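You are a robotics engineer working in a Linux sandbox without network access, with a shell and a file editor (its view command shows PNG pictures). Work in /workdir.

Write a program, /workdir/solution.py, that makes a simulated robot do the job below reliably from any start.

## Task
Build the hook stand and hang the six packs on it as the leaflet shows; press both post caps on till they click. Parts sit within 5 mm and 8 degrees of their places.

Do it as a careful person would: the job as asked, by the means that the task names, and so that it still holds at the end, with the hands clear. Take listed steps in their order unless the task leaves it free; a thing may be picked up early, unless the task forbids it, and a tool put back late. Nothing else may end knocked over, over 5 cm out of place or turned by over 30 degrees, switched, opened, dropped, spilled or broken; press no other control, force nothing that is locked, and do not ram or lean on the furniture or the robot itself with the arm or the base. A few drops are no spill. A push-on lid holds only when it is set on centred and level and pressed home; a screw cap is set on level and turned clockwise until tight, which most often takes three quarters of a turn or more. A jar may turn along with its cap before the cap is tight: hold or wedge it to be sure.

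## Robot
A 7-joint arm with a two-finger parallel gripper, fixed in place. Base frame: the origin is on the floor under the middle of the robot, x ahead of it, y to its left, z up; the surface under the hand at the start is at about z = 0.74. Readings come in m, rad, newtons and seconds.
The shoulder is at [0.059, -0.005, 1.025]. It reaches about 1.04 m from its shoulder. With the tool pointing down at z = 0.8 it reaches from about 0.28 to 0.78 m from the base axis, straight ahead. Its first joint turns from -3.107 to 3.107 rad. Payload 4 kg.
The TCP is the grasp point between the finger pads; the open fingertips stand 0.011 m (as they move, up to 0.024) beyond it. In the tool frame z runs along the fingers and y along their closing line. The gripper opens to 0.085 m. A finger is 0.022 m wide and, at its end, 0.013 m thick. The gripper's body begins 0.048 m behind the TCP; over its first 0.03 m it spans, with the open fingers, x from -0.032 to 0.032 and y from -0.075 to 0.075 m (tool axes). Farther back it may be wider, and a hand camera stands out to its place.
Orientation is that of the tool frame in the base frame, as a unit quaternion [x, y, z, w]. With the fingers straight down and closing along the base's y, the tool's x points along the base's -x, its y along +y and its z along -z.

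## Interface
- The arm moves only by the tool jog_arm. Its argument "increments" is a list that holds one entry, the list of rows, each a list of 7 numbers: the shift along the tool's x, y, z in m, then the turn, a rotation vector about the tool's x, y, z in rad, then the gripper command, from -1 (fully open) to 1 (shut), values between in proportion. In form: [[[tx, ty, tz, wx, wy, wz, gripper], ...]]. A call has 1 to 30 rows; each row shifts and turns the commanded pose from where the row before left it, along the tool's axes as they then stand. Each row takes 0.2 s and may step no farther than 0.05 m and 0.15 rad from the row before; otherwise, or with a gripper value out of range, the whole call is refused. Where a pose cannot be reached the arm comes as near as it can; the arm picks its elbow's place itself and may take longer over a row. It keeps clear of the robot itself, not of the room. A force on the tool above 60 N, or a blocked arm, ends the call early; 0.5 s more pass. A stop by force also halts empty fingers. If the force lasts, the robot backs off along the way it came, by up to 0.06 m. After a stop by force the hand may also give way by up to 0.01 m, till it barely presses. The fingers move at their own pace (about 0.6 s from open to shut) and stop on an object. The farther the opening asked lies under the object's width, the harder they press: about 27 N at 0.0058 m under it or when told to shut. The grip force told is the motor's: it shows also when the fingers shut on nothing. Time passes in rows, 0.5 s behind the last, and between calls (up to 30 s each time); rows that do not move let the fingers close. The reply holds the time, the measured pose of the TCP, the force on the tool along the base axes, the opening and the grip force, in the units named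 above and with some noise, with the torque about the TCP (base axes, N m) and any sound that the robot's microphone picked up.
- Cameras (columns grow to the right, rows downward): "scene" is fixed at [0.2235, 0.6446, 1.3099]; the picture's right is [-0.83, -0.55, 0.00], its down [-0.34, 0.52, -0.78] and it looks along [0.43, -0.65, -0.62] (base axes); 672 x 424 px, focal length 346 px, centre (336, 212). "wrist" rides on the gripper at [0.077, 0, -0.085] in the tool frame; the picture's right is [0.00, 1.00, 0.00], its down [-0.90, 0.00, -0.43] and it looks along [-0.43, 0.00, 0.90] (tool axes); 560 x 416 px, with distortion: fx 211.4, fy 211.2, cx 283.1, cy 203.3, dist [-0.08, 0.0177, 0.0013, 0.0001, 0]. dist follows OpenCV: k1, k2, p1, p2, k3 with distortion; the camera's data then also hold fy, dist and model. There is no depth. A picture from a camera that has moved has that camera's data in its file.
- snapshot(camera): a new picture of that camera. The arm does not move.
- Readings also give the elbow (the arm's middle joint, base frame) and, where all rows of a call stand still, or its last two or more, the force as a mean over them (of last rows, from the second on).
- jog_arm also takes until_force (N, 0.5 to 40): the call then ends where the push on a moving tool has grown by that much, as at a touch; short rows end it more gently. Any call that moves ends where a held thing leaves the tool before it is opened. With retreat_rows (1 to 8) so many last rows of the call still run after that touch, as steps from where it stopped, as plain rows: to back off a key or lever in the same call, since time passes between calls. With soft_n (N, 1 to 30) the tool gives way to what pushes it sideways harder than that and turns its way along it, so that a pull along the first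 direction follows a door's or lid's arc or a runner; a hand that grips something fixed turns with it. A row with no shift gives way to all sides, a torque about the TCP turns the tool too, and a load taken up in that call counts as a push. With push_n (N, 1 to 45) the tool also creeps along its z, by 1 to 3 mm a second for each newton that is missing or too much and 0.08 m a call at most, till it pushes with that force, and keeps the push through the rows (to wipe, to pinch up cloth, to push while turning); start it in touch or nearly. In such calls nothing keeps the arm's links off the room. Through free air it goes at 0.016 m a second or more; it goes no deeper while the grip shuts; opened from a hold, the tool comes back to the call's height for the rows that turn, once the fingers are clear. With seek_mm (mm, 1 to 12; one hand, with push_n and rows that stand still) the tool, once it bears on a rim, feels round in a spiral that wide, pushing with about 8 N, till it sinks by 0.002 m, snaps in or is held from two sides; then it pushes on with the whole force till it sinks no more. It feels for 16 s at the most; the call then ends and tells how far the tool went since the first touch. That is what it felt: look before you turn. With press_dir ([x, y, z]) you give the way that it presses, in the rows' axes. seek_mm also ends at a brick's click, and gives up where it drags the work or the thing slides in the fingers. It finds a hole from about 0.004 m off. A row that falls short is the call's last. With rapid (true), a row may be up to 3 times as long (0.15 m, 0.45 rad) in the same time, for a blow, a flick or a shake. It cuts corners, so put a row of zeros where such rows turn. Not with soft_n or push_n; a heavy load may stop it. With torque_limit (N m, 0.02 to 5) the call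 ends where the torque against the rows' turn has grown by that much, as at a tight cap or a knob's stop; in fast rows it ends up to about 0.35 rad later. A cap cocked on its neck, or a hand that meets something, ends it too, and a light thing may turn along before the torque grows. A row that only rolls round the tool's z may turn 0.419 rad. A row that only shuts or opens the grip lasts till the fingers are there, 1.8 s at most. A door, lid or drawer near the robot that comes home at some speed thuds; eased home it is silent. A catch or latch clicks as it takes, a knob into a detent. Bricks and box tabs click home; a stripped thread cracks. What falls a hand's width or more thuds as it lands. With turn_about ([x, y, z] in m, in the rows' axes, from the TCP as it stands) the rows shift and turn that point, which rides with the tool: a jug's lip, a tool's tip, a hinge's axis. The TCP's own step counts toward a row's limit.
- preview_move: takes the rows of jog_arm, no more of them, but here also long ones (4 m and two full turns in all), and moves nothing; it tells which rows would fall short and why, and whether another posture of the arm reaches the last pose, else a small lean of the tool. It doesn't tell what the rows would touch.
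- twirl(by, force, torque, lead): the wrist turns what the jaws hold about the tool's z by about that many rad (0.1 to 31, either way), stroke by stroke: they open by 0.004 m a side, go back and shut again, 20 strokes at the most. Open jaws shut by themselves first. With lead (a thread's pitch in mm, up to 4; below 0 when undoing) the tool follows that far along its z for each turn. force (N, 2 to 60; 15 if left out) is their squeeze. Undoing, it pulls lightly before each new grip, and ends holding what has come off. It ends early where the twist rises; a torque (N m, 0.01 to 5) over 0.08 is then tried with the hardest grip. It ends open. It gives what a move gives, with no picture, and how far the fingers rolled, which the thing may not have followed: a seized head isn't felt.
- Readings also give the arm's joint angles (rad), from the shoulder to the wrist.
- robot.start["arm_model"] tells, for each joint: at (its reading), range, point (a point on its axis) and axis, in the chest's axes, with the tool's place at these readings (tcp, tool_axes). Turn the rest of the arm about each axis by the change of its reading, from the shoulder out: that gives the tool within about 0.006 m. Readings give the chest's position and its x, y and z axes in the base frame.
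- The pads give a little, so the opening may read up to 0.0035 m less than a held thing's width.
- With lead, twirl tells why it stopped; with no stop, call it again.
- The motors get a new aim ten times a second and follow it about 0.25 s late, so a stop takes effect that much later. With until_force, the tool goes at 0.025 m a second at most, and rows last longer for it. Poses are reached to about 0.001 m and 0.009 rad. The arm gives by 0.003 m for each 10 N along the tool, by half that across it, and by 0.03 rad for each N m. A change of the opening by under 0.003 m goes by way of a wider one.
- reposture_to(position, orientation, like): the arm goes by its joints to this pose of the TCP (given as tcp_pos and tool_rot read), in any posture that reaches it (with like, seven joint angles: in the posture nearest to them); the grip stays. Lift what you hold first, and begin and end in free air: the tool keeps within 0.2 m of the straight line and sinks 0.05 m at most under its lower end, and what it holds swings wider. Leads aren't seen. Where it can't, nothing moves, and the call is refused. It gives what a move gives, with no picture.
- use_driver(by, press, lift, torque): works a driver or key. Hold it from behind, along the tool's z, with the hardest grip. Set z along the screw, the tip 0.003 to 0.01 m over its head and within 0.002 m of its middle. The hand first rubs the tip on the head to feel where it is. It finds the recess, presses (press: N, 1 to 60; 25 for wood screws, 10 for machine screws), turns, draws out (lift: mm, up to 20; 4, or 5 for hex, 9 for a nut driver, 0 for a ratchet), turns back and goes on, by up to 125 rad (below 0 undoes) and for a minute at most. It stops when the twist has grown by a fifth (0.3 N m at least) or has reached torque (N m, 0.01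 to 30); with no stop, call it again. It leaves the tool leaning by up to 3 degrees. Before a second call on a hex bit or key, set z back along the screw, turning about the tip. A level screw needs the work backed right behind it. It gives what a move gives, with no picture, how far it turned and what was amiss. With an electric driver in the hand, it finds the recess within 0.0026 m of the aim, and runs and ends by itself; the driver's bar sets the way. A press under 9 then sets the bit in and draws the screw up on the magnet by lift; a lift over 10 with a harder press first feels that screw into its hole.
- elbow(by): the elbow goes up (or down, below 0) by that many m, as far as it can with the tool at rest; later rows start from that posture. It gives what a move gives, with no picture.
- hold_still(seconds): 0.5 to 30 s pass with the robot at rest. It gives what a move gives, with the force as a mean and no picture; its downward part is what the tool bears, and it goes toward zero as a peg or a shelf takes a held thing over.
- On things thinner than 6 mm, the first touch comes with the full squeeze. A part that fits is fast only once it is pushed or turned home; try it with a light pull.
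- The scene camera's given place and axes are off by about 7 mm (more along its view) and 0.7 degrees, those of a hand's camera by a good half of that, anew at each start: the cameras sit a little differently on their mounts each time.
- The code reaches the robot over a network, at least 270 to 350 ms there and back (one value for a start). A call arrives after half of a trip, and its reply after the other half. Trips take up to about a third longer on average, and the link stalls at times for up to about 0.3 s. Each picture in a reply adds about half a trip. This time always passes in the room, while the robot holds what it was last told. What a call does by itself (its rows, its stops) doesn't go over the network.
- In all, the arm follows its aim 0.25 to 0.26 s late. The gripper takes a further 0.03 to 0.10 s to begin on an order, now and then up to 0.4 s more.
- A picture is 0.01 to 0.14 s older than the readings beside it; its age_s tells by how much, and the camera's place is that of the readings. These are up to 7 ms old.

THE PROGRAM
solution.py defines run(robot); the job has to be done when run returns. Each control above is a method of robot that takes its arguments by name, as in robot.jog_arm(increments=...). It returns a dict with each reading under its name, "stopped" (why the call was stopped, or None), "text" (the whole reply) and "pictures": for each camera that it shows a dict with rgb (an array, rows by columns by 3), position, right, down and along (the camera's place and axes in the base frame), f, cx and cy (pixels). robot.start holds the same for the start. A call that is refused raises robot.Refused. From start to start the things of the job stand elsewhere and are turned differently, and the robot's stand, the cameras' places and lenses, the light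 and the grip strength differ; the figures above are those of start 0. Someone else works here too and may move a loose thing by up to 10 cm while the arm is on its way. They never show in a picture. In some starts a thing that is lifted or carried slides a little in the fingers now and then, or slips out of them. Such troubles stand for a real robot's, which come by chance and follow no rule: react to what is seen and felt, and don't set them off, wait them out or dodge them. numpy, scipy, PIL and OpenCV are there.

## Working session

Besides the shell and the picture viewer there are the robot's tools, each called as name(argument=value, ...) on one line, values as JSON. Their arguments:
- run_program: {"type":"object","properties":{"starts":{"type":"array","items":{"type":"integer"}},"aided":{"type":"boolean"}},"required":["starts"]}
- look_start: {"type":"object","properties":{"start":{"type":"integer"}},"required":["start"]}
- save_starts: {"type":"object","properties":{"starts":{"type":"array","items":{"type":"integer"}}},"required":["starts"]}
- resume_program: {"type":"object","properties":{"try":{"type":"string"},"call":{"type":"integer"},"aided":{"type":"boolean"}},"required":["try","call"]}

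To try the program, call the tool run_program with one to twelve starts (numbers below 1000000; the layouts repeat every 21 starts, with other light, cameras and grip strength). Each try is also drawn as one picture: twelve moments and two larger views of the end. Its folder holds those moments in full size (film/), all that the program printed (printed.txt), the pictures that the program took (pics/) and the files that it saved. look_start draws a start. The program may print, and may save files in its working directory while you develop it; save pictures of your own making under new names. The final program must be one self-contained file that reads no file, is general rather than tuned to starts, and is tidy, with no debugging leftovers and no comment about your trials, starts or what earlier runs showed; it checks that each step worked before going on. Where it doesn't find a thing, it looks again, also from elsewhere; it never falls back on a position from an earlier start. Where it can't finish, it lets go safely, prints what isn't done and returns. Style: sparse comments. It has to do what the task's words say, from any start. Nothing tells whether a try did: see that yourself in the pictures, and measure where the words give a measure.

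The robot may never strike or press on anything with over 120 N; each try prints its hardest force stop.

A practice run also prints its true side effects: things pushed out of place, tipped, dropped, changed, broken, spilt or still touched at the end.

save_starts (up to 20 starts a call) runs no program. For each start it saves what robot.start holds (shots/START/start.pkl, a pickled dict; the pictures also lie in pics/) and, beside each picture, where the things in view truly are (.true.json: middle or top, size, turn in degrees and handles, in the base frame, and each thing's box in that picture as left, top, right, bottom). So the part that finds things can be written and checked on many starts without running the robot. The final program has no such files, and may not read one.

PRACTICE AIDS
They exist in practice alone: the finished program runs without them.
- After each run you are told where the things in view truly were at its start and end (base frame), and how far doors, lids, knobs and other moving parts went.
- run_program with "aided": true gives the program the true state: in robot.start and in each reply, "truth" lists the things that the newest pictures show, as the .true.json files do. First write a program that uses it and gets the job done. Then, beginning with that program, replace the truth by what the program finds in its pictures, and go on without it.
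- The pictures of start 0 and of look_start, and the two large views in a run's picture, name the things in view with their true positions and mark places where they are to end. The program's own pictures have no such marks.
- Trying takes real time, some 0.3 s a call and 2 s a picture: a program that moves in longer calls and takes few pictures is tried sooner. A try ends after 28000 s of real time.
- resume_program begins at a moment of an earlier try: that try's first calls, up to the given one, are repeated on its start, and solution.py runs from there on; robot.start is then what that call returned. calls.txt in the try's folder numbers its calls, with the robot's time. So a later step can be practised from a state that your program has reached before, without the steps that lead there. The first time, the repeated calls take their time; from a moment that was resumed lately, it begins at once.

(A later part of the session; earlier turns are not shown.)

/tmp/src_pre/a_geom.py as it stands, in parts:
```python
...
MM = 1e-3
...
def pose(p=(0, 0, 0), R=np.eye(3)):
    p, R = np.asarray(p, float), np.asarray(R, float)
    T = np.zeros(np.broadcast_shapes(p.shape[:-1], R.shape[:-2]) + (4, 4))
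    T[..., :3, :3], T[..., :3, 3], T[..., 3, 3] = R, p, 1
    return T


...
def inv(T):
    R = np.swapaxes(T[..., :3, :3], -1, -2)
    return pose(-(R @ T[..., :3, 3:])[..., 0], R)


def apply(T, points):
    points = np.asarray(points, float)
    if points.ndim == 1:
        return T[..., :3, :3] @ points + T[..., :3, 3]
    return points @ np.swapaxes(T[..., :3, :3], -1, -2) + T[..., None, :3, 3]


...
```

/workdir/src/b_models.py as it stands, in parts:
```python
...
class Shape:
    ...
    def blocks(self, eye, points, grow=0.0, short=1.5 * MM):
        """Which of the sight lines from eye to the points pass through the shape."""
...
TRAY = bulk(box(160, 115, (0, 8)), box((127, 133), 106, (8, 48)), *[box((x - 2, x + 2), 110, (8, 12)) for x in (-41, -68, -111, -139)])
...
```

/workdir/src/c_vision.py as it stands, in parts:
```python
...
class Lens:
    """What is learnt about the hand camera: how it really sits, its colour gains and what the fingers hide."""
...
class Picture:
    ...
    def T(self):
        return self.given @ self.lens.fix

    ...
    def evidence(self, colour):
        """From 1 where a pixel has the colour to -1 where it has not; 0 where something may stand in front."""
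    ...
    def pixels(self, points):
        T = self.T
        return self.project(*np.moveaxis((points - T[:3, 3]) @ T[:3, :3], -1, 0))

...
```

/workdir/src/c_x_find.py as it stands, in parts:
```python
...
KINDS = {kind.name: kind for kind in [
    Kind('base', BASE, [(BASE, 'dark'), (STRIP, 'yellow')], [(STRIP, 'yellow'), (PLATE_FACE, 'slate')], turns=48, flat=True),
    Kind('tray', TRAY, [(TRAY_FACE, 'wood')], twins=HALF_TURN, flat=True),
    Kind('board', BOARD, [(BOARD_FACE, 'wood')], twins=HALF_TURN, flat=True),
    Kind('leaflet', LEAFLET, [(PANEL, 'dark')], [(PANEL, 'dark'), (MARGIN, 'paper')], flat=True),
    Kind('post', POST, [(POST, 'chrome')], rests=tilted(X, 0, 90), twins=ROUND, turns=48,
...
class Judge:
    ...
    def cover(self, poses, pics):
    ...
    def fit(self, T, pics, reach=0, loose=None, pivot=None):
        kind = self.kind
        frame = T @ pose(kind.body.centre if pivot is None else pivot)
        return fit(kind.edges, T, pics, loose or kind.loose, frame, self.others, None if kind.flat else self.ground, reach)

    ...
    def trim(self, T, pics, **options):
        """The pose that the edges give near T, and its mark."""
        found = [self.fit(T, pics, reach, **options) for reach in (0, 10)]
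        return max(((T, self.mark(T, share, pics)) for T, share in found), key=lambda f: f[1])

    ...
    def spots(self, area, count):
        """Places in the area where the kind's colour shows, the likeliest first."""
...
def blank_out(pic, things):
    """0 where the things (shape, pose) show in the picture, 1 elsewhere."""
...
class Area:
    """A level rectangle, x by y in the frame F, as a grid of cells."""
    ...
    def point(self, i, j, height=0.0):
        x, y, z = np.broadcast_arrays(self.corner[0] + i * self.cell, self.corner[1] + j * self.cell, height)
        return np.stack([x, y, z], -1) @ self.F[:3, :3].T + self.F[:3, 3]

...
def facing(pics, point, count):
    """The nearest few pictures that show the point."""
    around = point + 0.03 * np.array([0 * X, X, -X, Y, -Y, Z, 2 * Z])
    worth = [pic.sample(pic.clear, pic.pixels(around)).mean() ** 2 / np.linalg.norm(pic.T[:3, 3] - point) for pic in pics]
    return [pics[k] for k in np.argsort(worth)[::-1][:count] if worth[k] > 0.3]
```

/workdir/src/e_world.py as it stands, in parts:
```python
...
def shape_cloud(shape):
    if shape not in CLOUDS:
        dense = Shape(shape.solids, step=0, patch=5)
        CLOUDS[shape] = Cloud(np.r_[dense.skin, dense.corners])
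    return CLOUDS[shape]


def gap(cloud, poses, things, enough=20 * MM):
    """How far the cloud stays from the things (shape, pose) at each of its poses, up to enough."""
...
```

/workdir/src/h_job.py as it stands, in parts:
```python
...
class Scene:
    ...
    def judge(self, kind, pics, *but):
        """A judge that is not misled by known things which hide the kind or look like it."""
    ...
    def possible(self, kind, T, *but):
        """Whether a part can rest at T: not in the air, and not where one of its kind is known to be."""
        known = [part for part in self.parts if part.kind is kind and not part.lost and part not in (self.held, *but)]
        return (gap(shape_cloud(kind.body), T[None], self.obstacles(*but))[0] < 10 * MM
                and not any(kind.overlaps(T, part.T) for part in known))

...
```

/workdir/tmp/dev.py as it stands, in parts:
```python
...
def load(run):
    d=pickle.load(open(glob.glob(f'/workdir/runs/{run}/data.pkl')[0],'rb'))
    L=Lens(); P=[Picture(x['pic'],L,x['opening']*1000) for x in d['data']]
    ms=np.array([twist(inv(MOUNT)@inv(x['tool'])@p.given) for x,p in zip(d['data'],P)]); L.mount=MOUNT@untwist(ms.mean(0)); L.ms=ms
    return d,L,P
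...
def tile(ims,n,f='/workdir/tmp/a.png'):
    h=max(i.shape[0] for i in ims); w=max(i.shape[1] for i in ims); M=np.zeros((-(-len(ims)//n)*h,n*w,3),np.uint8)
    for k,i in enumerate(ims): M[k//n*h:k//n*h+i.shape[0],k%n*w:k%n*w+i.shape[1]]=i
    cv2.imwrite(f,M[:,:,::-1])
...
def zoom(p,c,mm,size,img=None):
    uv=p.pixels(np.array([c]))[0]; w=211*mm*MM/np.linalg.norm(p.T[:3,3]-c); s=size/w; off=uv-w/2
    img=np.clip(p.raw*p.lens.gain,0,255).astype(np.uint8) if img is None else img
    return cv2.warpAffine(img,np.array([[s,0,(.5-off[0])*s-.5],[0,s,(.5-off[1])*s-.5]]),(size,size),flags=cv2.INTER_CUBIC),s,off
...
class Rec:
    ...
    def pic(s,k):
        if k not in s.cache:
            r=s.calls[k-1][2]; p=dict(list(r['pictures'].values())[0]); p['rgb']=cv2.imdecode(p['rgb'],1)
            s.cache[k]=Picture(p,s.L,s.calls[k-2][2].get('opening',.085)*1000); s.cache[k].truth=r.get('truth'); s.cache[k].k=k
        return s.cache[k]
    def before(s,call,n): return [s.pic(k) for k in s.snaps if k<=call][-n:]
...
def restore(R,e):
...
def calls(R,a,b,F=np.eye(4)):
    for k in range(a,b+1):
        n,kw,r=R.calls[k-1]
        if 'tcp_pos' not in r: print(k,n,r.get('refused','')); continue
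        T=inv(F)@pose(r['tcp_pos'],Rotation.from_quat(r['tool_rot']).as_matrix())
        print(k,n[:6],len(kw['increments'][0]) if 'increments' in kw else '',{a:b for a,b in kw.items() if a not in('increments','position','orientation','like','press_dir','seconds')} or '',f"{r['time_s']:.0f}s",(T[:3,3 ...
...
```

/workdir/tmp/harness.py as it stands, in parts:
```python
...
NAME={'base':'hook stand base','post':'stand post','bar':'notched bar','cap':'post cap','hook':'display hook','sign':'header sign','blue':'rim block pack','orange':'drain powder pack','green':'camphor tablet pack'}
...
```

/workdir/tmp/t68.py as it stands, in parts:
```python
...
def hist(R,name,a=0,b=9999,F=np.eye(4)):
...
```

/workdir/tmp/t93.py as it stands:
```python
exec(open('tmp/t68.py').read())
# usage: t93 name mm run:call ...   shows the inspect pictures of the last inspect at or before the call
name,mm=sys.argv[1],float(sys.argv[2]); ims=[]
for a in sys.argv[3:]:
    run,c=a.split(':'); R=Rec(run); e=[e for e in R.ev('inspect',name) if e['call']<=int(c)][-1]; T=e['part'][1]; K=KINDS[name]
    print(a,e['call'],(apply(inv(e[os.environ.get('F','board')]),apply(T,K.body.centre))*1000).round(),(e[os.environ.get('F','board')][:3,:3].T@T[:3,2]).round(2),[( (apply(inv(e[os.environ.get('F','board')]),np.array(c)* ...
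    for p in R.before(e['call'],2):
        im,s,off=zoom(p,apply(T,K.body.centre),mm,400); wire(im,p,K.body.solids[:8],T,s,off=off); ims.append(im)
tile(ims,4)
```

```bash
cd /workdir && export OMP_NUM_THREADS=1 OPENBLAS_NUM_THREADS=1; cat tmp/t68.py; grep -n "^def \|^class \|    def " tmp/dev.py; cat tmp/harness.py | head -120
```

```text
exec(open('tmp/dev.py').read())
def hist(R,name,a=0,b=9999,F=np.eye(4)):
    last=None
    for k in R.snaps:
        if not a<=k<=b: continue
        t=[(apply(inv(F),np.array(c)*MM)*1000).round().astype(int).tolist()+[ti] for c,ti,y in tr(R,k,name)]
        new=[x for x in t if last is None or all(np.abs(np.subtract(x,y)).max()>6 for y in last)]
        if new: print('  ',name,k,new)
        last=(last or [])+new
5:def tpose(t,shape):
7:def load(run):
12:def draw(im,pic,shape,T,s=1,col=(255,0,255),colour=None,off=(0,0)):
15:def wire(im,pic,solids,T,s=1,col=(255,0,255),off=(0,0)):
21:def big(pic,s): return cv2.resize(pic.raw,None,fx=s,fy=s,interpolation=cv2.INTER_CUBIC)
22:def crop(pic,items,size=400,pad=1.3,wires=False,gamma=1):
32:def tile(ims,n,f='/workdir/tmp/a.png'):
36:def fpic(f,L=None,op=85):
40:def things(d):
49:def prep(n,cal=True):
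60:def err(kind,T,th):
66:def zoom(p,c,mm,size,img=None):
71:class Rec:
72:    def __init__(s,run):
79:    def pic(s,k):
84:    def before(s,call,n): return [s.pic(k) for k in s.snaps if k<=call][-n:]
85:    def ev(s,what,name=None): return [e for e in s.events if e['what']==what and (name is None or e['part'] and e['part'][0]==name)]
86:    def th(s,pics=None): return things(dict(truth=[],data=[dict(truth=p.truth or []) for p in pics or [s.pic(k) for k in s.snaps[:16]]]))
87:def col(p): return np.clip(p.raw*p.lens.gain,0,255).astype(np.uint8)
88:def restore(R,e):
98:def calls(R,a,b,F=np.eye(4)):
104:def tr(R,k,name):


import pickle, time, traceback
_LOG, _CALLS, _EVENTS, _run = None, [], [], run
NAME={'base':'hook stand base','post':'stand post','bar':'notched bar','cap':'post cap','hook':'display hook','sign':'header sign','blue':'rim block pack','orange':'drain powder pack','green':'camphor tablet pack'}
def _fmt(v):
    if isinstance(v,np.ndarray): return '['+' '.join(f'{x:.1f}' if np.abs(v).max()>1.5 else f'{x:.3f}' for x in v.ravel())+']'
    if isinstance(v,(float,np.floating)): return f'{v:.2f}'
    return str(v).replace('\n',' | ')
def note(*a,part=None,dump=None):
    extra=''; last=_CALLS[-1][2] if _CALLS else {}
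    if part is not None and last.get('truth') is not None:
        c=apply(part[1],part[0].kind.body.centre); ts=[t for t in last['truth'] if t['name']==NAME[part[0].kind.name]]
        if ts:
            t=min(ts,key=lambda t:np.linalg.norm(c-t['centre'])); e=(c-t['centre'])*1000
            extra=f" <err {e[0]:.1f},{e[1]:.1f},{e[2]:.1f} t{np.arccos(np.clip(part[1][2,2],-1,1))/DEG:.0f}/{t['tilt']:.0f}>"
    j=_JOB[0] if _JOB else None
    if j is not None:
        _EVENTS.append(dict(what=a[0],call=len(_CALLS),fix=j.arm.lens.fix,gain=j.arm.lens.gain,stand=j.stand,top=j.top,tray=j.tray,board=j.board,leaflet=j.leaflet,
            parts=[(p.kind.name,p.T,j.slots.index(p.slot) if p.slot else None,p is j.held,p.last) for p in j.parts],load=j.arm.load and j.arm.load[1],T=j.arm.T.copy(),q=j.arm.q,
            part=part and (part[0].kind.name,part[1],j.parts.index(part[0]) if part[0] in j.parts else None)))
    if _LOG: print(len(_CALLS),f"{_now():.0f}s",f'c{time.process_time():.0f}',f'w{(time.time()-_T0)/60:.0f}',*map(_fmt,a),extra,file=_LOG,flush=True)
_JOB=[]; _N=[0]; _T0=time.time(); _LIMIT=56
_init=Job.__init__
def _init2(self,robot): _init(self,robot); _JOB[:]=[self]
Job.__init__=_init2
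import random
_ODDS={'post':.4,'bar':.15,'cap':.25,'hook':.55,'pack':.35,'sign':.2}
_WANT={k for k,p in _ODDS.items() if random.SystemRandom().random()<p}
def _stage(r,k):
    j=_JOB[0]; R=random.SystemRandom()
    if not (j.held and j.arm.load): return
    name=j.held.kind.name; name=name if name in _ODDS else 'pack'
    if name not in _WANT or R.random()>(0.6 if name in ('bar','sign') else 0.3): return
    q=j.arm.q+R.uniform(.1,.8)*(np.array(k['like'])-j.arm.q); T=j.arm.kin.forward(q[None])[0][0]
    try: r.reposture_to(position=T[:3,3].tolist(),like=q.tolist(),orientation=Rotation.from_matrix(T[:3,:3]).as_quat().tolist())
    except r.Refused: return
    _WANT.discard(name); note('STAGED',name,apply(inv(j.tray),T[:3,3])*1000)
    r.jog_arm(increments=[[[0.0]*6+[float(np.clip(1-(j.arm.opening+25)/42.5,-1,1))]]*4])
    return r.jog_arm(increments=[[[0.0]*6+[1.0]]])
class _Rec:
    def __init__(s,r): s.r,s.start,s.Refused=r,r.start,r.Refused
    def __getattr__(s,name):
        def call(**k):
            if time.time()-_T0>_LIMIT*60: raise RuntimeError('wall clock')
            try: out=name=='reposture_to' and _stage(s.r,k) or getattr(s.r,name)(**k)
            except s.Refused as e:
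                _CALLS.append((name,k,dict(refused=str(e),time_s=_CALLS[-1][2].get('time_s',0) if _CALLS else 0))); raise
            keep=dict(out); keep['pictures']={c:{**p,'rgb':cv2.imencode('.png',np.ascontiguousarray(p['rgb']))[1]} for c,p in (out.get('pictures') or {}).items()}
            if keep['pictures']:
                with open(f'pics{_N[0]//60}.bin','ab') as f: pickle.dump((len(_CALLS),keep['pictures']),f)
                _N[0]+=1; keep['pictures']={}
            _CALLS.append((name,k,keep))
            if out.get('heard') and 'snap' not in str(out['heard']) or out.get('stopped') and 'as much as was asked' not in out['stopped']: note('!!',name,out.get('heard'),out.get('stopped'))
            return out
        return call
def run(robot):
    global _LOG
    _LOG=open('log.txt','w')
    try: _run(_Rec(robot))
    except Exception: traceback.print_exc(file=_LOG); print(traceback.format_exc()[-200:])
    finally:
        import resource; note('end','MB',resource.getrusage(0).ru_maxrss//1024); _LOG.flush()
        b=pickle.dumps(dict(start=dict(robot.start),calls=_CALLS,events=_EVENTS))
        for k in range(0,len(b),30000000): open(f'rec{k//30000000}.part','wb').write(b[k:k+30000000])
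def _now(): return max([c[2].get('time_s',0) for c in _CALLS[-3:]]+[0])
```

```bash
cd /workdir && export OMP_NUM_THREADS=1 OPENBLAS_NUM_THREADS=1; F=tray python3 tmp/t93.py hook 90 024_start182:784 024_start182:792 024_start182:831 024_start182:839
```

```text
024_start182:784 784 [182.  -3.  22.] [0.02 0.   1.  ] [([32.0, -132.0, 10.0], 90, 32.0), ([183.0, -5.0, 22.0], 2, -58.0), ([-79.0, -73.0, 22.0], 83, 82.0)]
024_start182:792 792 [182.  -3.  22.] [0.01 0.02 1.  ] [([32.0, -132.0, 10.0], 90, 32.0), ([183.0, -5.0, 22.0], 2, -58.0), ([-79.0, -73.0, 22.0], 83, 82.0)]
024_start182:831 831 [182.  -3.  22.] [0.02 0.01 1.  ] [([32.0, -132.0, 10.0], 90, 32.0), ([183.0, -5.0, 22.0], 2, -58.0), ([-79.0, -73.0, 22.0], 83, 82.0)]
024_start182:839 839 [182.  -3.  22.] [ 0.03 -0.    1.  ] [([32.0, -132.0, 10.0], 90, 32.0), ([183.0, -5.0, 22.0], 2, -58.0), ([-79.0, -73.0, 22.0], 83, 82.0)]
```

View /workdir/tmp/a.png

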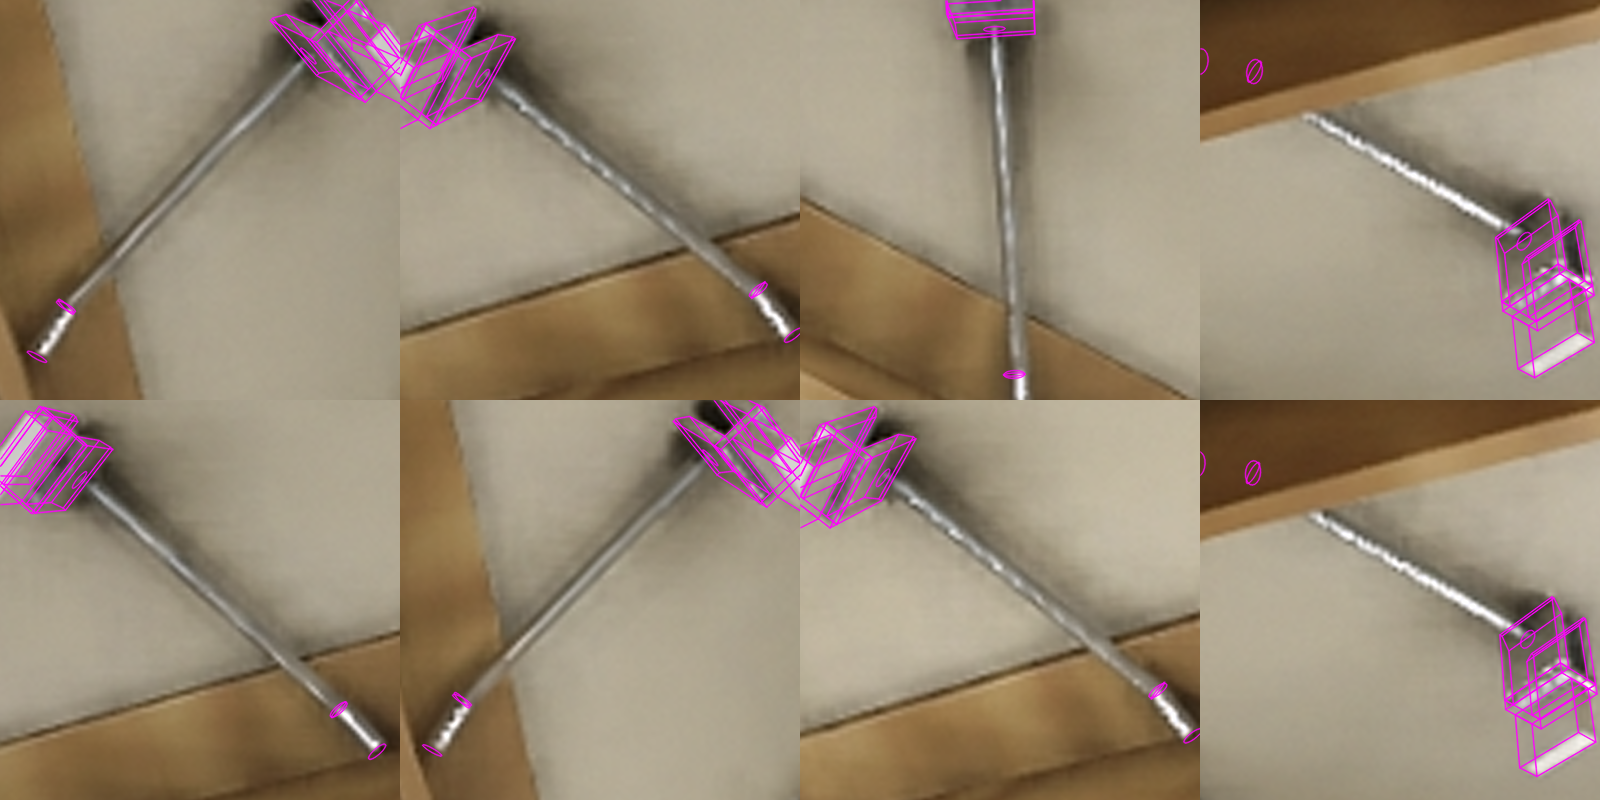

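```bash
cd /workdir && export OMP_NUM_THREADS=1 OPENBLAS_NUM_THREADS=1; sed -n 60,110p tmp/dev.py; grep -n "chrome" src/c_vision.py; sed -n '/^class Picture/,/^def fit/p' src/c_vision.py | head -150
```

```text
def err(kind,T,th):
    c=apply(T,kind.body.centre); ts=[t for t in th if t['name']==NAME[kind.name]]
    if not ts: return '?'
    t=min(ts,key=lambda t:np.linalg.norm(c-t['centre'])); e=(c-t['centre'])*1000
    if np.linalg.norm(e)>40: return 'FALSE'+str((c*1000).round().astype(int))
    return f"{e[0]:.0f},{e[1]:.0f},{e[2]:.0f} t{np.arccos(np.clip(T[2,2],-1,1))/DEG:.0f}/{t['tilt']:.0f}"
def zoom(p,c,mm,size,img=None):
    uv=p.pixels(np.array([c]))[0]; w=211*mm*MM/np.linalg.norm(p.T[:3,3]-c); s=size/w; off=uv-w/2
    img=np.clip(p.raw*p.lens.gain,0,255).astype(np.uint8) if img is None else img
    return cv2.warpAffine(img,np.array([[s,0,(.5-off[0])*s-.5],[0,s,(.5-off[1])*s-.5]]),(size,size),flags=cv2.INTER_CUBIC),s,off
note=lambda *a,**k:None
class Rec:
    def __init__(s,run):
        s.d=pickle.loads(b''.join(open(f,'rb').read() for f in sorted(glob.glob(f'/workdir/runs/{run}/rec*.p[ak]*')))); s.calls,s.events=s.d['calls'],s.d['events']
        for f in glob.glob(f'/workdir/runs/{run}/pics*.bin'):
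            with open(f,'rb') as h, contextlib.suppress(EOFError):
                while True: k,p=pickle.load(h); s.calls[k][2]['pictures']=p
        s.snaps=[k+1 for k,c in enumerate(s.calls) if c[0]=='snapshot']; s.L=Lens(); s.cache={}
        e=s.events[-1]; s.L.fix,s.L.gain=e['fix'],e['gain']
    def pic(s,k):
        if k not in s.cache:
            r=s.calls[k-1][2]; p=dict(list(r['pictures'].values())[0]); p['rgb']=cv2.imdecode(p['rgb'],1)
            s.cache[k]=Picture(p,s.L,s.calls[k-2][2].get('opening',.085)*1000); s.cache[k].truth=r.get('truth'); s.cache[k].k=k
        return s.cache[k]
    def before(s,call,n): return [s.pic(k) for k in s.snaps if k<=call][-n:]
    def ev(s,what,name=None): return [e for e in s.events if e['what']==what and (name is None or e['part'] and e['part'][0]==name)]
    def th(s,pics=None): return things(dict(truth=[],data=[dict(truth=p.truth or []) for p in pics or [s.pic(k) for k in s.snaps[:16]]]))
def col(p): return np.clip(p.raw*p.lens.gain,0,255).astype(np.uint8)
def restore(R,e):
    class F: start=R.d['start']; Refused=RuntimeError
    j=Job(F); j.arm.lens=R.L; R.L.fix,R.L.gain=e['fix'],e['gain']
    j.top=e.get("top",e["stand"]); j.stand,j.tray,j.board,j.leaflet=e['stand'],e['tray'],e['board'],e['leaflet']; j.set_fixtures()
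    for name,T,s,h,*l in e['parts']:
        p=Part(KINDS[name],T,last=l[0] if l else None); j.parts.append(p)
        if s is not None: p.slot=j.slots[s]; p.slot.part=p; p.slot.done=True
        if h: j.held=p; j.arm.load=e['load'] if e['load'] is None else (p.kind.body,e['load'])
    j.arm.T,j.arm.q=e['T'],np.array(e['q']); j.arm.opening=[c[2]['opening'] for c in R.calls[:e['call']] if 'opening' in c[2]][-1]*1000
    return j
def calls(R,a,b,F=np.eye(4)):
    for k in range(a,b+1):
        n,kw,r=R.calls[k-1]
        if 'tcp_pos' not in r: print(k,n,r.get('refused','')); continue
        T=inv(F)@pose(r['tcp_pos'],Rotation.from_quat(r['tool_rot']).as_matrix())
        print(k,n[:6],len(kw['increments'][0]) if 'increments' in kw else '',{a:b for a,b in kw.items() if a not in('increments','position','orientation','like','press_dir','seconds')} or '',f"{r['time_s']:.0f}s",(T[:3,3]*1000).round(1),'z',T[:3,2].round(2),'x',T[:3,0].round(2),'F',r['contact_force'],'op',round(r['opening']*1000,1),(r['stopped'] or '')[:40],r.get('heard') or '')
def tr(R,k,name):
    return [(np.round(np.array(t['centre'])*1000).tolist(),t['tilt'],t['yaw']) for t in R.calls[k-1][2].get('truth') or [] if t['name']==NAME[name]]
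83:    def chrome(self):
94:        match = self.chrome() if colour == 'chrome' else self.match(colour)
class Picture:
    def __init__(self, data, lens, opening=85.0):
        self.raw, self.lens, self.opening = np.ascontiguousarray(data['rgb'], np.uint8), lens, opening
        self.given = pose(data['position'], axes_from(data['along'], np.array(data['right'])))
        self.focal = np.array([data['f'], data.get('fy', data['f'])])
        self.middle = np.array([data['cx'], data['cy']])
        self.dist = np.array(data.get('dist', np.zeros(5)), float)

    @property
    def T(self):
        return self.given @ self.lens.fix

    @property
    def tool(self):
        return self.given @ inv(MOUNT)

    def channels(self, blur):
        return cv2.split(cv2.GaussianBlur(self.raw * self.lens.gain, (0, 0), blur))

    @functools.lru_cache(12)
    def contrast(self, colour):
        rgb = self.raw * self.lens.gain
        return CONTRAST[colour](*cv2.split(rgb)) if colour else rgb

    @functools.lru_cache(120)
    def shows(self, colour):
        return np.uint8(255 * MATCH[colour](*self.channels(0.6)))

    def match(self, *colours):
        return np.maximum.reduce([self.shows(colour) for colour in colours]) / np.float32(255)

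    def chrome(self):
        """Bare metal mirrors the ceiling, so it shows as narrow streaks that are bluer than the bench."""
        r, g, b = self.channels(0.7)
        blue = (b + 8) / (0.6 * r + 0.4 * g + 8)
        width = int(np.clip(self.focal[0] * 0.011 / (self.T[2, 3] - TABLE), 4, 20)) * 2 + 1
        around, dim = (cv2.morphologyEx(v, cv2.MORPH_OPEN, np.ones((width, width), np.uint8)) for v in (blue, g))
        on_bench = soft(blue - around, 0.03 + 0.3 * np.maximum(0.86 - around, 0), 0.04) * soft(blue, 0.72, 0.1)
        return np.maximum(on_bench * soft(g, 95, 30), soft(g / (dim + 10), 1.45, 0.3) * soft(blue, 0.92, 0.06) * soft(g, 85, 30))

    def evidence(self, colour):
        """From 1 where a pixel has the colour to -1 where it has not; 0 where something may stand in front."""
        match = self.chrome() if colour == 'chrome' else self.match(colour)
        own = colour.split()[0]
        if own != colour:
            width = int(np.clip(self.focal[0] * 0.012 / (self.T[2, 3] - TABLE - 0.03), 3, 30)) * 2 + 1
            match = np.maximum(cv2.morphologyEx(match, cv2.MORPH_CLOSE, np.ones((width, width), np.uint8)), 0.4 * self.match('paper'))
        front = self.match(*[c for c in VIVID + ('dark',) * (own in ('wood', 'paper')) if c != own])
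        front = cv2.dilate(front, np.ones((3, 3))) * (1 - match * (colour in VIVID))
        return (2 * match - 1) * self.clear * (1 - front)

    def pixels(self, points):
        T = self.T
        return self.project(*np.moveaxis((points - T[:3, 3]) @ T[:3, :3], -1, 0))

    def project(self, x, y, z):
        scale = 1 / np.maximum(z, 1e-3)
        x, y = x * scale, y * scale
        rr = np.minimum(x * x + y * y, 9)
        k1, k2, p1, p2, k3, fx, fy, cx, cy = np.r_[self.dist, self.focal, self.middle].tolist()
        gain = 1 + rr * (k1 + rr * (k2 + rr * k3)) + 2 * (p1 * y + p2 * x)
        uv = np.stack([(x * gain + p2 * rr) * fx + cx, (y * gain + p1 * rr) * fy + cy], -1)
        uv[rr >= 9] = -1e4
        return uv

    def rays(self, uv):
        flat = cv2.undistortPointsIter((np.reshape(uv, (-1, 1, 2)) - self.middle) / self.focal, np.eye(3), self.dist,
                                       None, None, (3, 20, 1e-8))[:, 0]
        return unit(np.c_[flat, np.ones(len(flat))])

    def lines(self):
        """The longest straight edges, each as the rays to its two ends."""
        found = [cv2.createLineSegmentDetector().detect(channel)[0] for channel in cv2.split(self.raw)[::2]]
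        ends = np.concatenate([np.zeros((1, 1, 4)) + (0, 0, 1, 1)] + [some for some in found if some is not None]).reshape(-1, 2, 2)
        ends = ends[np.argsort(-np.linalg.norm(ends[:, 0] - ends[:, 1], axis=1))[:400]]
        return self.rays(ends).reshape(-1, 2, 3) @ self.T[:3, :3].T

    @staticmethod
    def sample(image, uv, outside=0.0):
        flat = uv.reshape(-1, 2).astype(np.float32)
        grid = np.resize(flat, (-(-len(flat) // 1024), 1024, 2))
        out = cv2.remap(image, grid, None, cv2.INTER_LINEAR, borderValue=(outside,) * 3)
        return out.reshape((-1,) + image.shape[2:])[:len(flat)].reshape(uv.shape[:-1] + image.shape[2:])

    @property
    def clear(self):
        """1 where the hand does not hide the room."""
        key = round(self.opening / 2) * 2
        if key not in self.lens.hidden:
            h, w = self.raw.shape[:2]
            uv = np.mgrid[:h // 4, :w // 4][::-1].reshape(2, -1).T * 4 + 1.5
            eye = MOUNT @ self.lens.fix
            free = ~bulk(*hand_shape(key).solids[:12]).blocks(eye[:3, 3], apply(eye, self.rays(uv)), 2.5 * MM)
            self.lens.hidden[key] = cv2.resize(free.reshape(h // 4, w // 4).astype(np.float32), (w, h))
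        return self.lens.hidden[key]

    def in_frame(self, uv, border=3):
        h, w = self.raw.shape[:2]
        return (uv[..., 0] > border) & (uv[..., 0] < w - 1 - border) & (uv[..., 1] > border) & (uv[..., 1] < h - 1 - border)

    def hides(self, points, others=()):
        eye = self.T[:3, 3]
        hidden = self.sample(self.clear, self.pixels(points)) < 0.999 if len(points) else np.zeros(0, bool)
        if hidden.any():
            back = inv(self.tool)
            hidden[hidden] = hand_shape(self.opening).blocks(apply(back, eye + 0.01 * self.T[:3, 2]), apply(back, points[hidden]), 1 * MM, 0)
        rays = unit(points - eye)
        for shape, T in others:
            to = apply(T, shape.centre) - eye
            near = to @ to - (rays @ to) ** 2 < (shape.radius + 2 * MM) ** 2
            if near.any():
                back = inv(T)
                hidden[near] |= shape.blocks(apply(back, eye), apply(back, points[near]), 1 * MM, 3 * MM)
        return hidden


# ---------------------------------------------------------------- fitting shapes to pictures

def edge_profiles(shape, colour, T, pic, steps, others):
    """The shape's visible edge points, how each shifts across its edge in the picture as it moves, and
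    how strong an edge the picture has at the given pixel offsets from it."""
    colour = colour if colour in CONTRAST else None
    eye = apply(inv(T), pic.T[:3, 3])
    sight = shape.edge - eye
    front_a, front_b = (shape.side_a * sight).sum(1) < 0, (shape.side_b * sight).sum(1) < 0
    rim = (front_a != front_b) & ~shape.mark
    crease = front_a & front_b & shape.sharp & ~shape.mark & (colour is None)
    keep = np.nonzero(rim | crease | shape.mark & ((shape.side_a * unit(sight)).sum(1) < -0.2))[0]
    keep = keep[pic.in_frame(pic.pixels(apply(T, shape.edge[keep])))]
    across = np.cross(unit(sight[keep]), shape.along[keep])
    wide = np.linalg.norm(across, axis=1) > 0.25
    keep, across = keep[wide], unit(across[wide])
    out = np.where(shape.mark[keep, None], shape.side_b[keep], shape.side_a[keep] + shape.side_b[keep])
    across *= np.sign((across * out).sum(1))[:, None]
    local = shape.edge[keep]
    seen = ~shape.blocks(eye, local, -0.1 * MM) & ~pic.hides(apply(T, local), others)
    if colour:
        seen &= shape.mark[keep] | ~shape.blocks(eye, local + across * 1.5 * MM, short=-1)
    points, keep, across = apply(T, local[seen]), keep[seen], across[seen] @ T[:3, :3].T
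    if not len(points):
        return points, points, np.zeros((0, len(steps)), np.float32)
    uv = pic.pixels(points)
    slope = np.stack([pic.pixels(points + d * 1e-5) - uv for d in np.eye(3)], -1) / 1e-5
    tangent = unit(np.einsum('nij,nj->ni', slope, shape.along[keep] @ T[:3, :3].T))
    normal = tangent[:, ::-1] * [1, -1]
    normal *= np.sign(np.einsum('ni,nij,nj->n', normal, slope, across))[:, None]
    spots = uv[:, None] + steps[:, None] * normal[:, None]
    profile = sum(pic.sample(pic.contrast(colour), spots + side * tangent[:, None]) for side in (-1, 0, 1)) / 3
    rise = ndimage.gaussian_filter1d(profile, 1.2, axis=1, order=1, mode='nearest') * 2
    response = np.maximum(-rise, 0) if colour else np.sqrt((rise ** 2).mean(2))
```

```bash
cd /workdir && export OMP_NUM_THREADS=1 OPENBLAS_NUM_THREADS=1; cat > tmp/t110.py <<'E'
exec(open('tmp/t68.py').read())
R=Rec('024_start182'); e=[e for e in R.ev('inspect','hook') if e['call']==784][0]; T=e['part'][1]; K=KINDS['hook']
hist(R,'hook',0,850,e['tray'])
j=restore(R,R.ev('survey')[0])
pics=[R.pic(k) for k in R.snaps if k<=52]
near=facing(pics,apply(T,K.body.centre),5)
J=j.judge(K,pics,*[p for p in j.parts if p.kind is K])
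print([p.k for p in near], J.fit(T,near)[1], J.cover(T[None],near), J.trim(T,near)[1], R.L.gain)
ims=[]
for p in near[:3]+R.before(784,2):
    ims.append(zoom(p,apply(T,K.body.centre),160,320)[0])
for p in near[:3]+R.before(784,2):
    ev=np.uint8(127+127*p.evidence('chrome'))[...,None].repeat(3,2)
    ims.append(zoom(p,apply(T,K.body.centre),160,320,ev)[0])
tile(ims,5)
for k in (784,792,831,839):
    P=R.before(k,2); J=j.judge(K,P,*[p for p in j.parts if p.kind is K]); A,s=J.fit(T,P); print(k,s,J.cover(A[None],P))
E
python3 tmp/t110.py
```

```text
   hook 4 [[32, -132, 10, 90], [183, -5, 22, 2], [-79, -73, 22, 83]]
[37, 40, 34, 7, 10] 0.6911869867090256 [0.365] 0.4512712185811301 [0.981 0.979 1.012]
784 0.6050740729038763 [0.354]
792 0.5592476288454019 [0.19]
831 0.5946471776898096 [0.373]
839 0.5650331505278484 [0.199]
```

View /workdir/tmp/a.png

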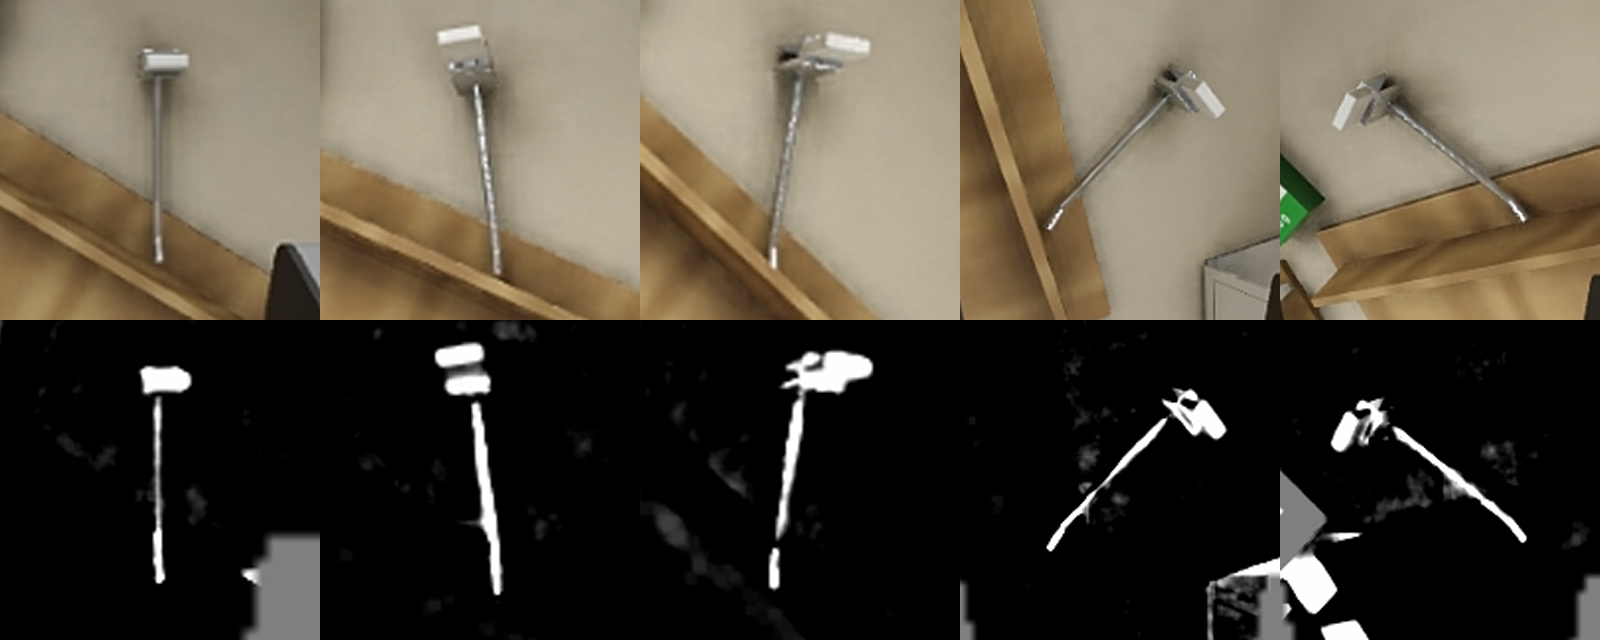

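```bash
cd /workdir && export OMP_NUM_THREADS=1 OPENBLAS_NUM_THREADS=1; cat > tmp/t111.py <<'E'
exec(open('tmp/t68.py').read())
R=Rec('024_start182'); e=[e for e in R.ev('inspect','hook') if e['call']==784][0]; T=e['part'][1]; K=KINDS['hook']
j=restore(R,R.ev('survey')[0]); j.parts=[p for p in j.parts if p.kind is not K]
pics=[R.pic(k) for k in R.snaps if k<=52]
J=j.judge(K,pics)
F=inv(j.tray)
for p in J.spots(j.bench,20):
    A,m=J.near(p,pose(R=j.bench.F[:3,:3]))
    print((apply(F,p)*1000).round(),round(m,2),(apply(F@A,K.body.centre)*1000).round(),A[2,2].round(2),j.possible(K,A),(gap(shape_cloud(K.body),A[None],j.fixed[3:])[0]*1000).round())
for s in range(4):
    print([round(J.near(apply(j.tray,np.array([183+dx,-5+dy,0])*MM),pose(R=j.bench.F[:3,:3]))[1],2) for dx,dy in ((0,0),(10,0),(-10,0),(0,10),(0,-10))])
E
python3 tmp/t111.py
```

```text
[-81. -71.   0.] 0.69 [-79. -71.  21.] 0.1 True 1.0
[  30. -131.    0.] 0.57 [  32. -130.   10.] 0.0 True 0.0
[-123.  -74.    0.] 0.19 [-128.  -74.   23.] -0.2 True 5.0
[-93. -23.  -0.] 0.27 [-106.  -19.   24.] -0.94 True 3.0
[-96. 214.   0.] 0.26 [-90. 210.  23.] 0.95 True -4.0
[-63. 205.   0.] 0.16 [-72. 205.  18.] -0.25 True -4.0
[201. 127.   0.] 0.12 [200. 125.   9.] 0.08 True 0.0
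[ 93. 172.   0.] 0.1 [ 79. 176.  23.] 1.0 True -6.0
[132. 211.   0.] 0.13 [127. 218.  24.] 0.95 True -6.0
[ 330. -320.    0.] 0.0 [ 327. -320.   29.] 1.0 True 20.0
[ 330. -275.    0.] 0.0 [ 330. -275.   33.] 0.99 True 20.0
[ 330. -326.    0.] 0.0 [ 332. -328.   28.] 0.99 True 20.0
[ 330. -281.    0.] 0.0 [ 334. -277.   41.] 0.95 True 20.0
[ 330. -284.    0.] 0.0 [ 332. -280.   27.] 0.96 True 20.0
[ 330. -287.    0.] 0.0 [ 331. -284.   24.] 1.0 True 20.0
[ 330. -290.    0.] 0.0 [ 326. -291.   28.] 1.0 True 20.0
[ 330. -293.    0.] 0.0 [ 333. -295.   26.] 0.98 True 20.0
[ 330. -296.    0.] 0.0 [ 325. -294.   31.] 0.97 True 20.0
[ 330. -299.    0.] 0.0 [ 331. -303.   31.] 0.99 True 20.0
[ 330. -158.   -0.] 0.0 [ 334. -147.   31.] -0.04 True 20.0
[np.float64(0.45), np.float64(0.45), np.float64(0.45), np.float64(0.14), np.float64(0.45)]
[np.float64(0.45), np.float64(0.45), np.float64(0.45), np.float64(0.14), np.float64(0.45)]
[np.float64(0.45), np.float64(0.45), np.float64(0.45), np.float64(0.14), np.float64(0.45)]
[np.float64(0.45), np.float64(0.45), np.float64(0.45), np.float64(0.13), np.float64(0.45)]
```

```bash
cd /workdir && export OMP_NUM_THREADS=1 OPENBLAS_NUM_THREADS=1; ls runs | sed 's/_.*//' | uniq -c | tail -12 | tr '\n' ' '; cat tmp/t77.py | head -30; echo; cat tmp/t87.py | head -30; grep -n "^TRAY\|^RACK\|^LEAFLET\|^SHELVES\|^NEXT_BENCH\|^BOARD\|^GROUND" -A1 src/b_models.py; sed -n '/def blocks/,/^$/p' src/a_geom.py src/b_models.py; for d in runs/02[34]_start*; do echo -n "$d: "; grep -m1 " hook 0" $d/log.txt | cut -d' ' -f5-; done
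```

```text
      1 013      10 014      12 015      10 016      12 017      12 018      12 019       1 020       1 021       1 022      12 023      12 024 exec(open('tmp/dev.py').read())
tot=0; bad=0; marks={}
for run in sys.argv[1:]:
    R=Rec(run); e=R.ev('survey')[0]; j=restore(R,e); j.parts=j.parts[:2]
    k0=[x for x in R.events if x['what']=='sign'][0]['call']; pics=[R.pic(k) for k in R.snaps if k<=k0]; th=R.th(pics); out=[]; t0=time.time()
    for name,count in COUNTS.items():
        found=j.search(KINDS[name],pics,j.bench,count)
        for T,m in (found+[(None,0)]*count)[:count]:
            tot+=1
            if T is None: out.append(name+' none'); continue
            j.parts.append(Part(KINDS[name],T)); s=err(KINDS[name],T,th); marks.setdefault(name,[]).append(m)
            if 'FALSE' in s or m<.42 or max(abs(int(v)) for v in s.split()[0].split(','))>3 or abs(eval(s.split()[1][1:].replace('/','-')))>5: out.append(f'{name} {m:.2f} {s}')
    bad+=len(out); print(run,f'{time.time()-t0:.0f}s',out)
print(tot,bad,{k:round(float(np.mean(v)),2) for k,v in marks.items()})

import sys; sys.argv=sys.argv[:1]
exec(open('tmp/t86.py').read())
for b in test(list(KINDS),'',3.2): print('   ',b)
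151:TRAY_FACE = Shape([box(160, 115, (0, 8))], step=8, patch=25)
152:TRAY = bulk(box(160, 115, (0, 8)), box((127, 133), 106, (8, 48)), *[box((x - 2, x + 2), 110, (8, 12)) for x in (-41, -68, -111, -139)])
153:RACK = bulk(box((-95, 145), (165, 275), (0, 12)), *[box((x - 4, x + 4), (163, 277), (8, 64)) for x in range(-75, 126, 50)])
154:SHELVES = bulk(box((-75, 160), (310, 800), (0, 450)), box((-175, -75), (335, 800), (0, 300)), box((230, 450), (345, 800), (0, 300)))
155:NEXT_BENCH = bulk(box((-220, 700), (-1500, -830), (0, 70)))
156:BOARD_FACE = Shape([box(160, 100, (0, 8))], step=8, patch=25)
157-HOLDERS = [at(x, -62, 8) for x in (40, 120)]
158:BOARD = bulk(box(160, 100, (0, 8)), box(62, (2, 8), (8, 34)), *[upright(x, 70, (8, 34), 5) for x in (-128, 128)],
159-             *[upright(x, -62, (8, 34), 13) for x in (40, 120)])
--
168:LEAFLET = bulk(Solid([(x, y, z) for y in (-213, 213) for x, z in ((-4, 0), (128, 270), (195, 0))]))
169:GROUND = bulk(box(3000, 3000, (-100, 0)))
170-
    def blocks(self, eye, points, grow=0.0, short=1.5 * MM):
        """Which of the sight lines from eye to the points pass through the shape."""
        ray = points - eye
        rate = ray @ self.planes[:, :3].T
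        rate[np.abs(rate) < 1e-12] = 1e-12
        t = -(self.planes[:, :3] @ eye + self.planes[:, 3] - grow) / rate
        enter = np.maximum.reduceat(np.where(rate < 0, t, 0), self.first, axis=1)
        leave = np.minimum.reduceat(np.where(rate > 0, t, np.inf), self.first, axis=1)
        return ((enter < leave) & (enter < 1 - short / np.linalg.norm(ray, axis=1)[:, None])).any(1)

runs/023_start159: hook 0.69 0.60 0.59 
runs/023_start160: hook 0.69 0.62 0.43 0.12 
runs/023_start161: hook 0.71 0.67 0.63 
runs/023_start162: hook 0.65 0.62 0.54 
runs/023_start163: hook 0.64 0.52 0.48 
runs/023_start164: hook 0.63 0.62 0.35 0.31 0.21 0.10 
runs/023_start165: hook 0.53 0.47 0.42 0.26 0.26 0.16 0.13 
runs/023_start166: hook 0.70 0.51 0.45 0.24 
runs/023_start167: hook 0.65 0.57 0.45 
runs/023_start168: hook 0.64 0.57 0.41 0.33 0.29 0.26 0.24 0.10 
runs/023_start169: hook 0.66 0.55 0.53 
runs/023_start170: hook 0.67 0.60 0.58 
runs/024_start171: hook 0.69 0.67 0.53 
runs/024_start172: hook 0.61 0.59 0.46 
runs/024_start173: hook 0.62 0.57 0.57 
runs/024_start174: hook 0.60 0.56 0.45 
runs/024_start175: hook 0.62 0.59 0.48 
runs/024_start176: hook 0.55 0.54 0.40 0.24 0.18 0.15 0.14 
runs/024_start177: hook 0.64 0.58 0.55 
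runs/024_start178: hook 0.67 0.62 0.46 
runs/024_start179: hook 0.65 0.60 0.49 0.22 
runs/024_start180: hook 0.63 0.60 0.58 
runs/024_start181: hook 0.57 0.57 0.57 
runs/024_start182: hook 0.69 0.57 0.25 0.17 0.14 0.06 
```

```bash
cd /workdir && export OMP_NUM_THREADS=1 OPENBLAS_NUM_THREADS=1; mkdir -p tmp/sv; cat > tmp/t112.py <<'E'
exec(open('tmp/dev.py').read())
for d in sorted(glob.glob('runs/01[789]_*')+glob.glob('runs/02[34]_*'))[int(sys.argv[1])::2]:
    run=os.path.basename(d)
    try:
        R=Rec(run); e=R.ev('survey')[0]
    except Exception as x: print(run,repr(x)[:60]); continue
    k0=[x for x in R.events if x['what']=='sign'][0]['call']
    pickle.dump(dict(start=R.d['start'],calls=R.calls[:k0],events=[{**e,'call':k0}]),open(f'tmp/sv/{run}.pkl','wb'))
E
(python3 tmp/t112.py 0 & python3 tmp/t112.py 1; wait); ls tmp/sv | wc -l; du -sh tmp/sv
```

```text
60
344M	tmp/sv
```

```bash
cd /workdir && export OMP_NUM_THREADS=1 OPENBLAS_NUM_THREADS=1; cat > tmp/sv.py <<'E'
exec(open('tmp/t68.py').read())
def survey_of(f):
    R=Rec.__new__(Rec); R.d=pickle.load(open(f,'rb')); R.calls,R.events=R.d['calls'],R.d['events']
    R.snaps=[k+1 for k,c in enumerate(R.calls) if c[0]=='snapshot']; R.L=Lens(); R.cache={}
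    j=restore(R,R.events[0]); pics=[R.pic(k) for k in R.snaps]
    return R,j,pics,R.th(pics)
SV=sorted(glob.glob('tmp/sv/*.pkl'))
E
cat > tmp/t113.py <<'E'
exec(open('tmp/sv.py').read())
K=KINDS['hook']
def level(self,height,pics,images,masks,walls,prior):
    total,weight=prior*0.5,0.5
    coarse=self.point(*np.mgrid[-4.5:self.size[0]+4:8,-4.5:self.size[1]+4:8],height)
    for pic,image,mask in zip(pics,images,masks):
        near=1/np.linalg.norm(coarse-pic.T[:3,3],axis=2,keepdims=True)
        for shape,T in walls:
            near=near*~shape.blocks(apply(inv(T),pic.T[:3,3]),apply(inv(T),coarse.reshape(-1,3)),0,8*MM).reshape(near.shape)
        maps=cv2.resize(np.dstack([pic.pixels(coarse),near]).astype(np.float32),None,fx=8,fy=8)[8:-8,8:-8]
        uv=np.ascontiguousarray(maps[...,:2])
        total=total+maps[...,2]*cv2.remap(image,uv,None,cv2.INTER_LINEAR)
        weight=weight+maps[...,2]*cv2.remap(mask,uv,None,cv2.INTER_LINEAR)
    return total/weight
V={'old':(0,0,0),'wall':(0,1,0),'blank':(1,0,-1),'both':(1,1,-1),'both3':(1,1,-3),'shift':(2,1,0)}
res={v:[] for v in V}
for f in SV[int(sys.argv[1])::2]:
    R,j,pics,th=survey_of(f); j.parts=[p for p in j.parts if p.kind is not K]
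    J=j.judge(K,pics); hooks=[np.array(t['centre']) for t in th if t['name']==NAME['hook']]
    blanks=[blank_out(p,J.others) for p in pics]; row=[]
    for v,(b,w,prior) in V.items():
        masks=[p.clear*(m if b==1 else 1) for p,m in zip(pics,blanks)]
        Area.level=lambda s,h,P,I:level(s,h,P,[i-(0.6*(1-m)*p.clear if b==2 else 0) for i,m,p in zip(I,blanks,P)],masks,[(TRAY,j.tray)]*w,prior)
        sp=J.spots(j.bench,30)
        r=sorted(next((k for k,p in enumerate(sp) if np.linalg.norm((p-h)[:2])<0.014),99) for h in hooks); res[v].append(r); row.append(r[-1])
    if max(row)>3 or len(hooks)!=3: print(f[7:-4],len(hooks),row,flush=True)
print({v:np.mean([min(x[-1],15) for x in r]).round(2) for v,r in res.items()})
E
time (python3 tmp/t113.py 0 & python3 tmp/t113.py 1; wait)
```

```text
Traceback (most recent call last):
  File "/workdir/tmp/t113.py", line 18, in <module>
    R,j,pics,th=survey_of(f); j.parts=[p for p in j.parts if p.kind is not K]
                ~~~~~~~~~^^^
  File "<string>", line 5, in survey_of
  File "<string>", line 81, in pic
IndexError: list index out of range
Traceback (most recent call last):
  File "/workdir/tmp/t113.py", line 18, in <module>
    R,j,pics,th=survey_of(f); j.parts=[p for p in j.parts if p.kind is not K]
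                ~~~~~~~~~^^^
  File "<string>", line 5, in survey_of
  File "<string>", line 81, in pic
IndexError: list index out of range

real	0m3.330s
user	0m6.201s
sys	0m0.179s
```

```bash
cd /workdir && export OMP_NUM_THREADS=1 OPENBLAS_NUM_THREADS=1; find tmp/sv -size -1000k -delete; ls tmp/sv | wc -l; time (python3 tmp/t113.py 0 & python3 tmp/t113.py 1; wait)
```

```text
60find: cannot delete ‘tmp/sv’: Directory not empty
Traceback (most recent call last):
  File "/workdir/tmp/t113.py", line 18, in <module>
    R,j,pics,th=survey_of(f); j.parts=[p for p in j.parts if p.kind is not K]
                ~~~~~~~~~^^^
  File "<string>", line 5, in survey_of
  File "<string>", line 81, in pic
IndexError: list index out of range
Traceback (most recent call last):
  File "/workdir/tmp/t113.py", line 18, in <module>
    R,j,pics,th=survey_of(f); j.parts=[p for p in j.parts if p.kind is not K]
                ~~~~~~~~~^^^
  File "<string>", line 5, in survey_of
  File "<string>", line 81, in pic
IndexError: list index out of range

real	0m2.692s
user	0m4.961s
sys	0m0.144s
```

```bash
cd /workdir && ls -la tmp/sv | awk '{print $5,$9}' | sed -n '4,100p' | awk '{printf "%s:%d ", substr($2,1,12), $1/1000}'; ls runs/017_start1* | head; df -h . | tail -1
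```

```text
017_start107:1718 017_start108:1718 017_start111:1714 017_start112:1725 017_start113:1725 017_start116:1732 017_start117:1721 017_start118:1714 017_start120:1721 017_start121:1725 017_start124:1714 017_start125:1725 018_start126:7075 018_start127:7045 018_start129:6915 018_start130:6882 018_start131:6732 018_start133:7416 018_start134:6915 018_start135:7030 018_start136:6854 018_start140:7192 018_start143:6963 018_start144:7004 019_start147:7136 019_start148:6973 019_start149:7266 019_start150:6913 019_start151:7307 019_start152:7018 019_start153:6918 019_start154:7186 019_start155:6915 019_start156:7049 019_start157:6824 019_start158:8298 023_start159:7083 023_start160:7081 023_start161:6833 023_start162:6704 023_start163:6995 023_start164:7009 023_start165:7035 023_start166:7098 023_start167:7104 023_start168:6954 023_start169:6948 023_start170:6803 024_start171:7387 024_start172:7334 024_start173:6725 024_start174:7127 024_start175:7002 024_start176:7057 024_start177:7099 024_start178:6934 024_start179:7356 024_start180:7258 024_start181:7084 024_start182:7309 runs/017_start107:
calls.txt
film
film.png
log.txt
printed.txt
rec0.part
solution.py

runs/017_start108:
/dev/vda        252G  9.5G   72G  12% /
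```

```bash
cd /workdir && export OMP_NUM_THREADS=1 OPENBLAS_NUM_THREADS=1; rm tmp/sv/017*; time (python3 tmp/t113.py 0 & python3 tmp/t113.py 1; wait)
```

```text
018_start133 3 [99, 99, 6, 5, 3, 4]
018_start134 3 [99, 99, 5, 5, 5, 5]
018_start144 3 [99, 99, 99, 99, 99, 99]
019_start155 3 [99, 99, 6, 6, 6, 6]
{'old': np.float64(3.12), 'wall': np.float64(3.08), 'blank': np.float64(2.29), 'both': np.float64(2.29), 'both3': np.float64(2.29), 'shift': np.float64(2.29)}
024_start182 3 [99, 6, 4, 2, 2, 2]
{'old': np.float64(3.62), 'wall': np.float64(3.25), 'blank': np.float64(2.79), 'both': np.float64(2.67), 'both3': np.float64(2.58), 'shift': np.float64(2.62)}
real	1m27.885s
user	2m52.103s
sys	0m0.925s
```

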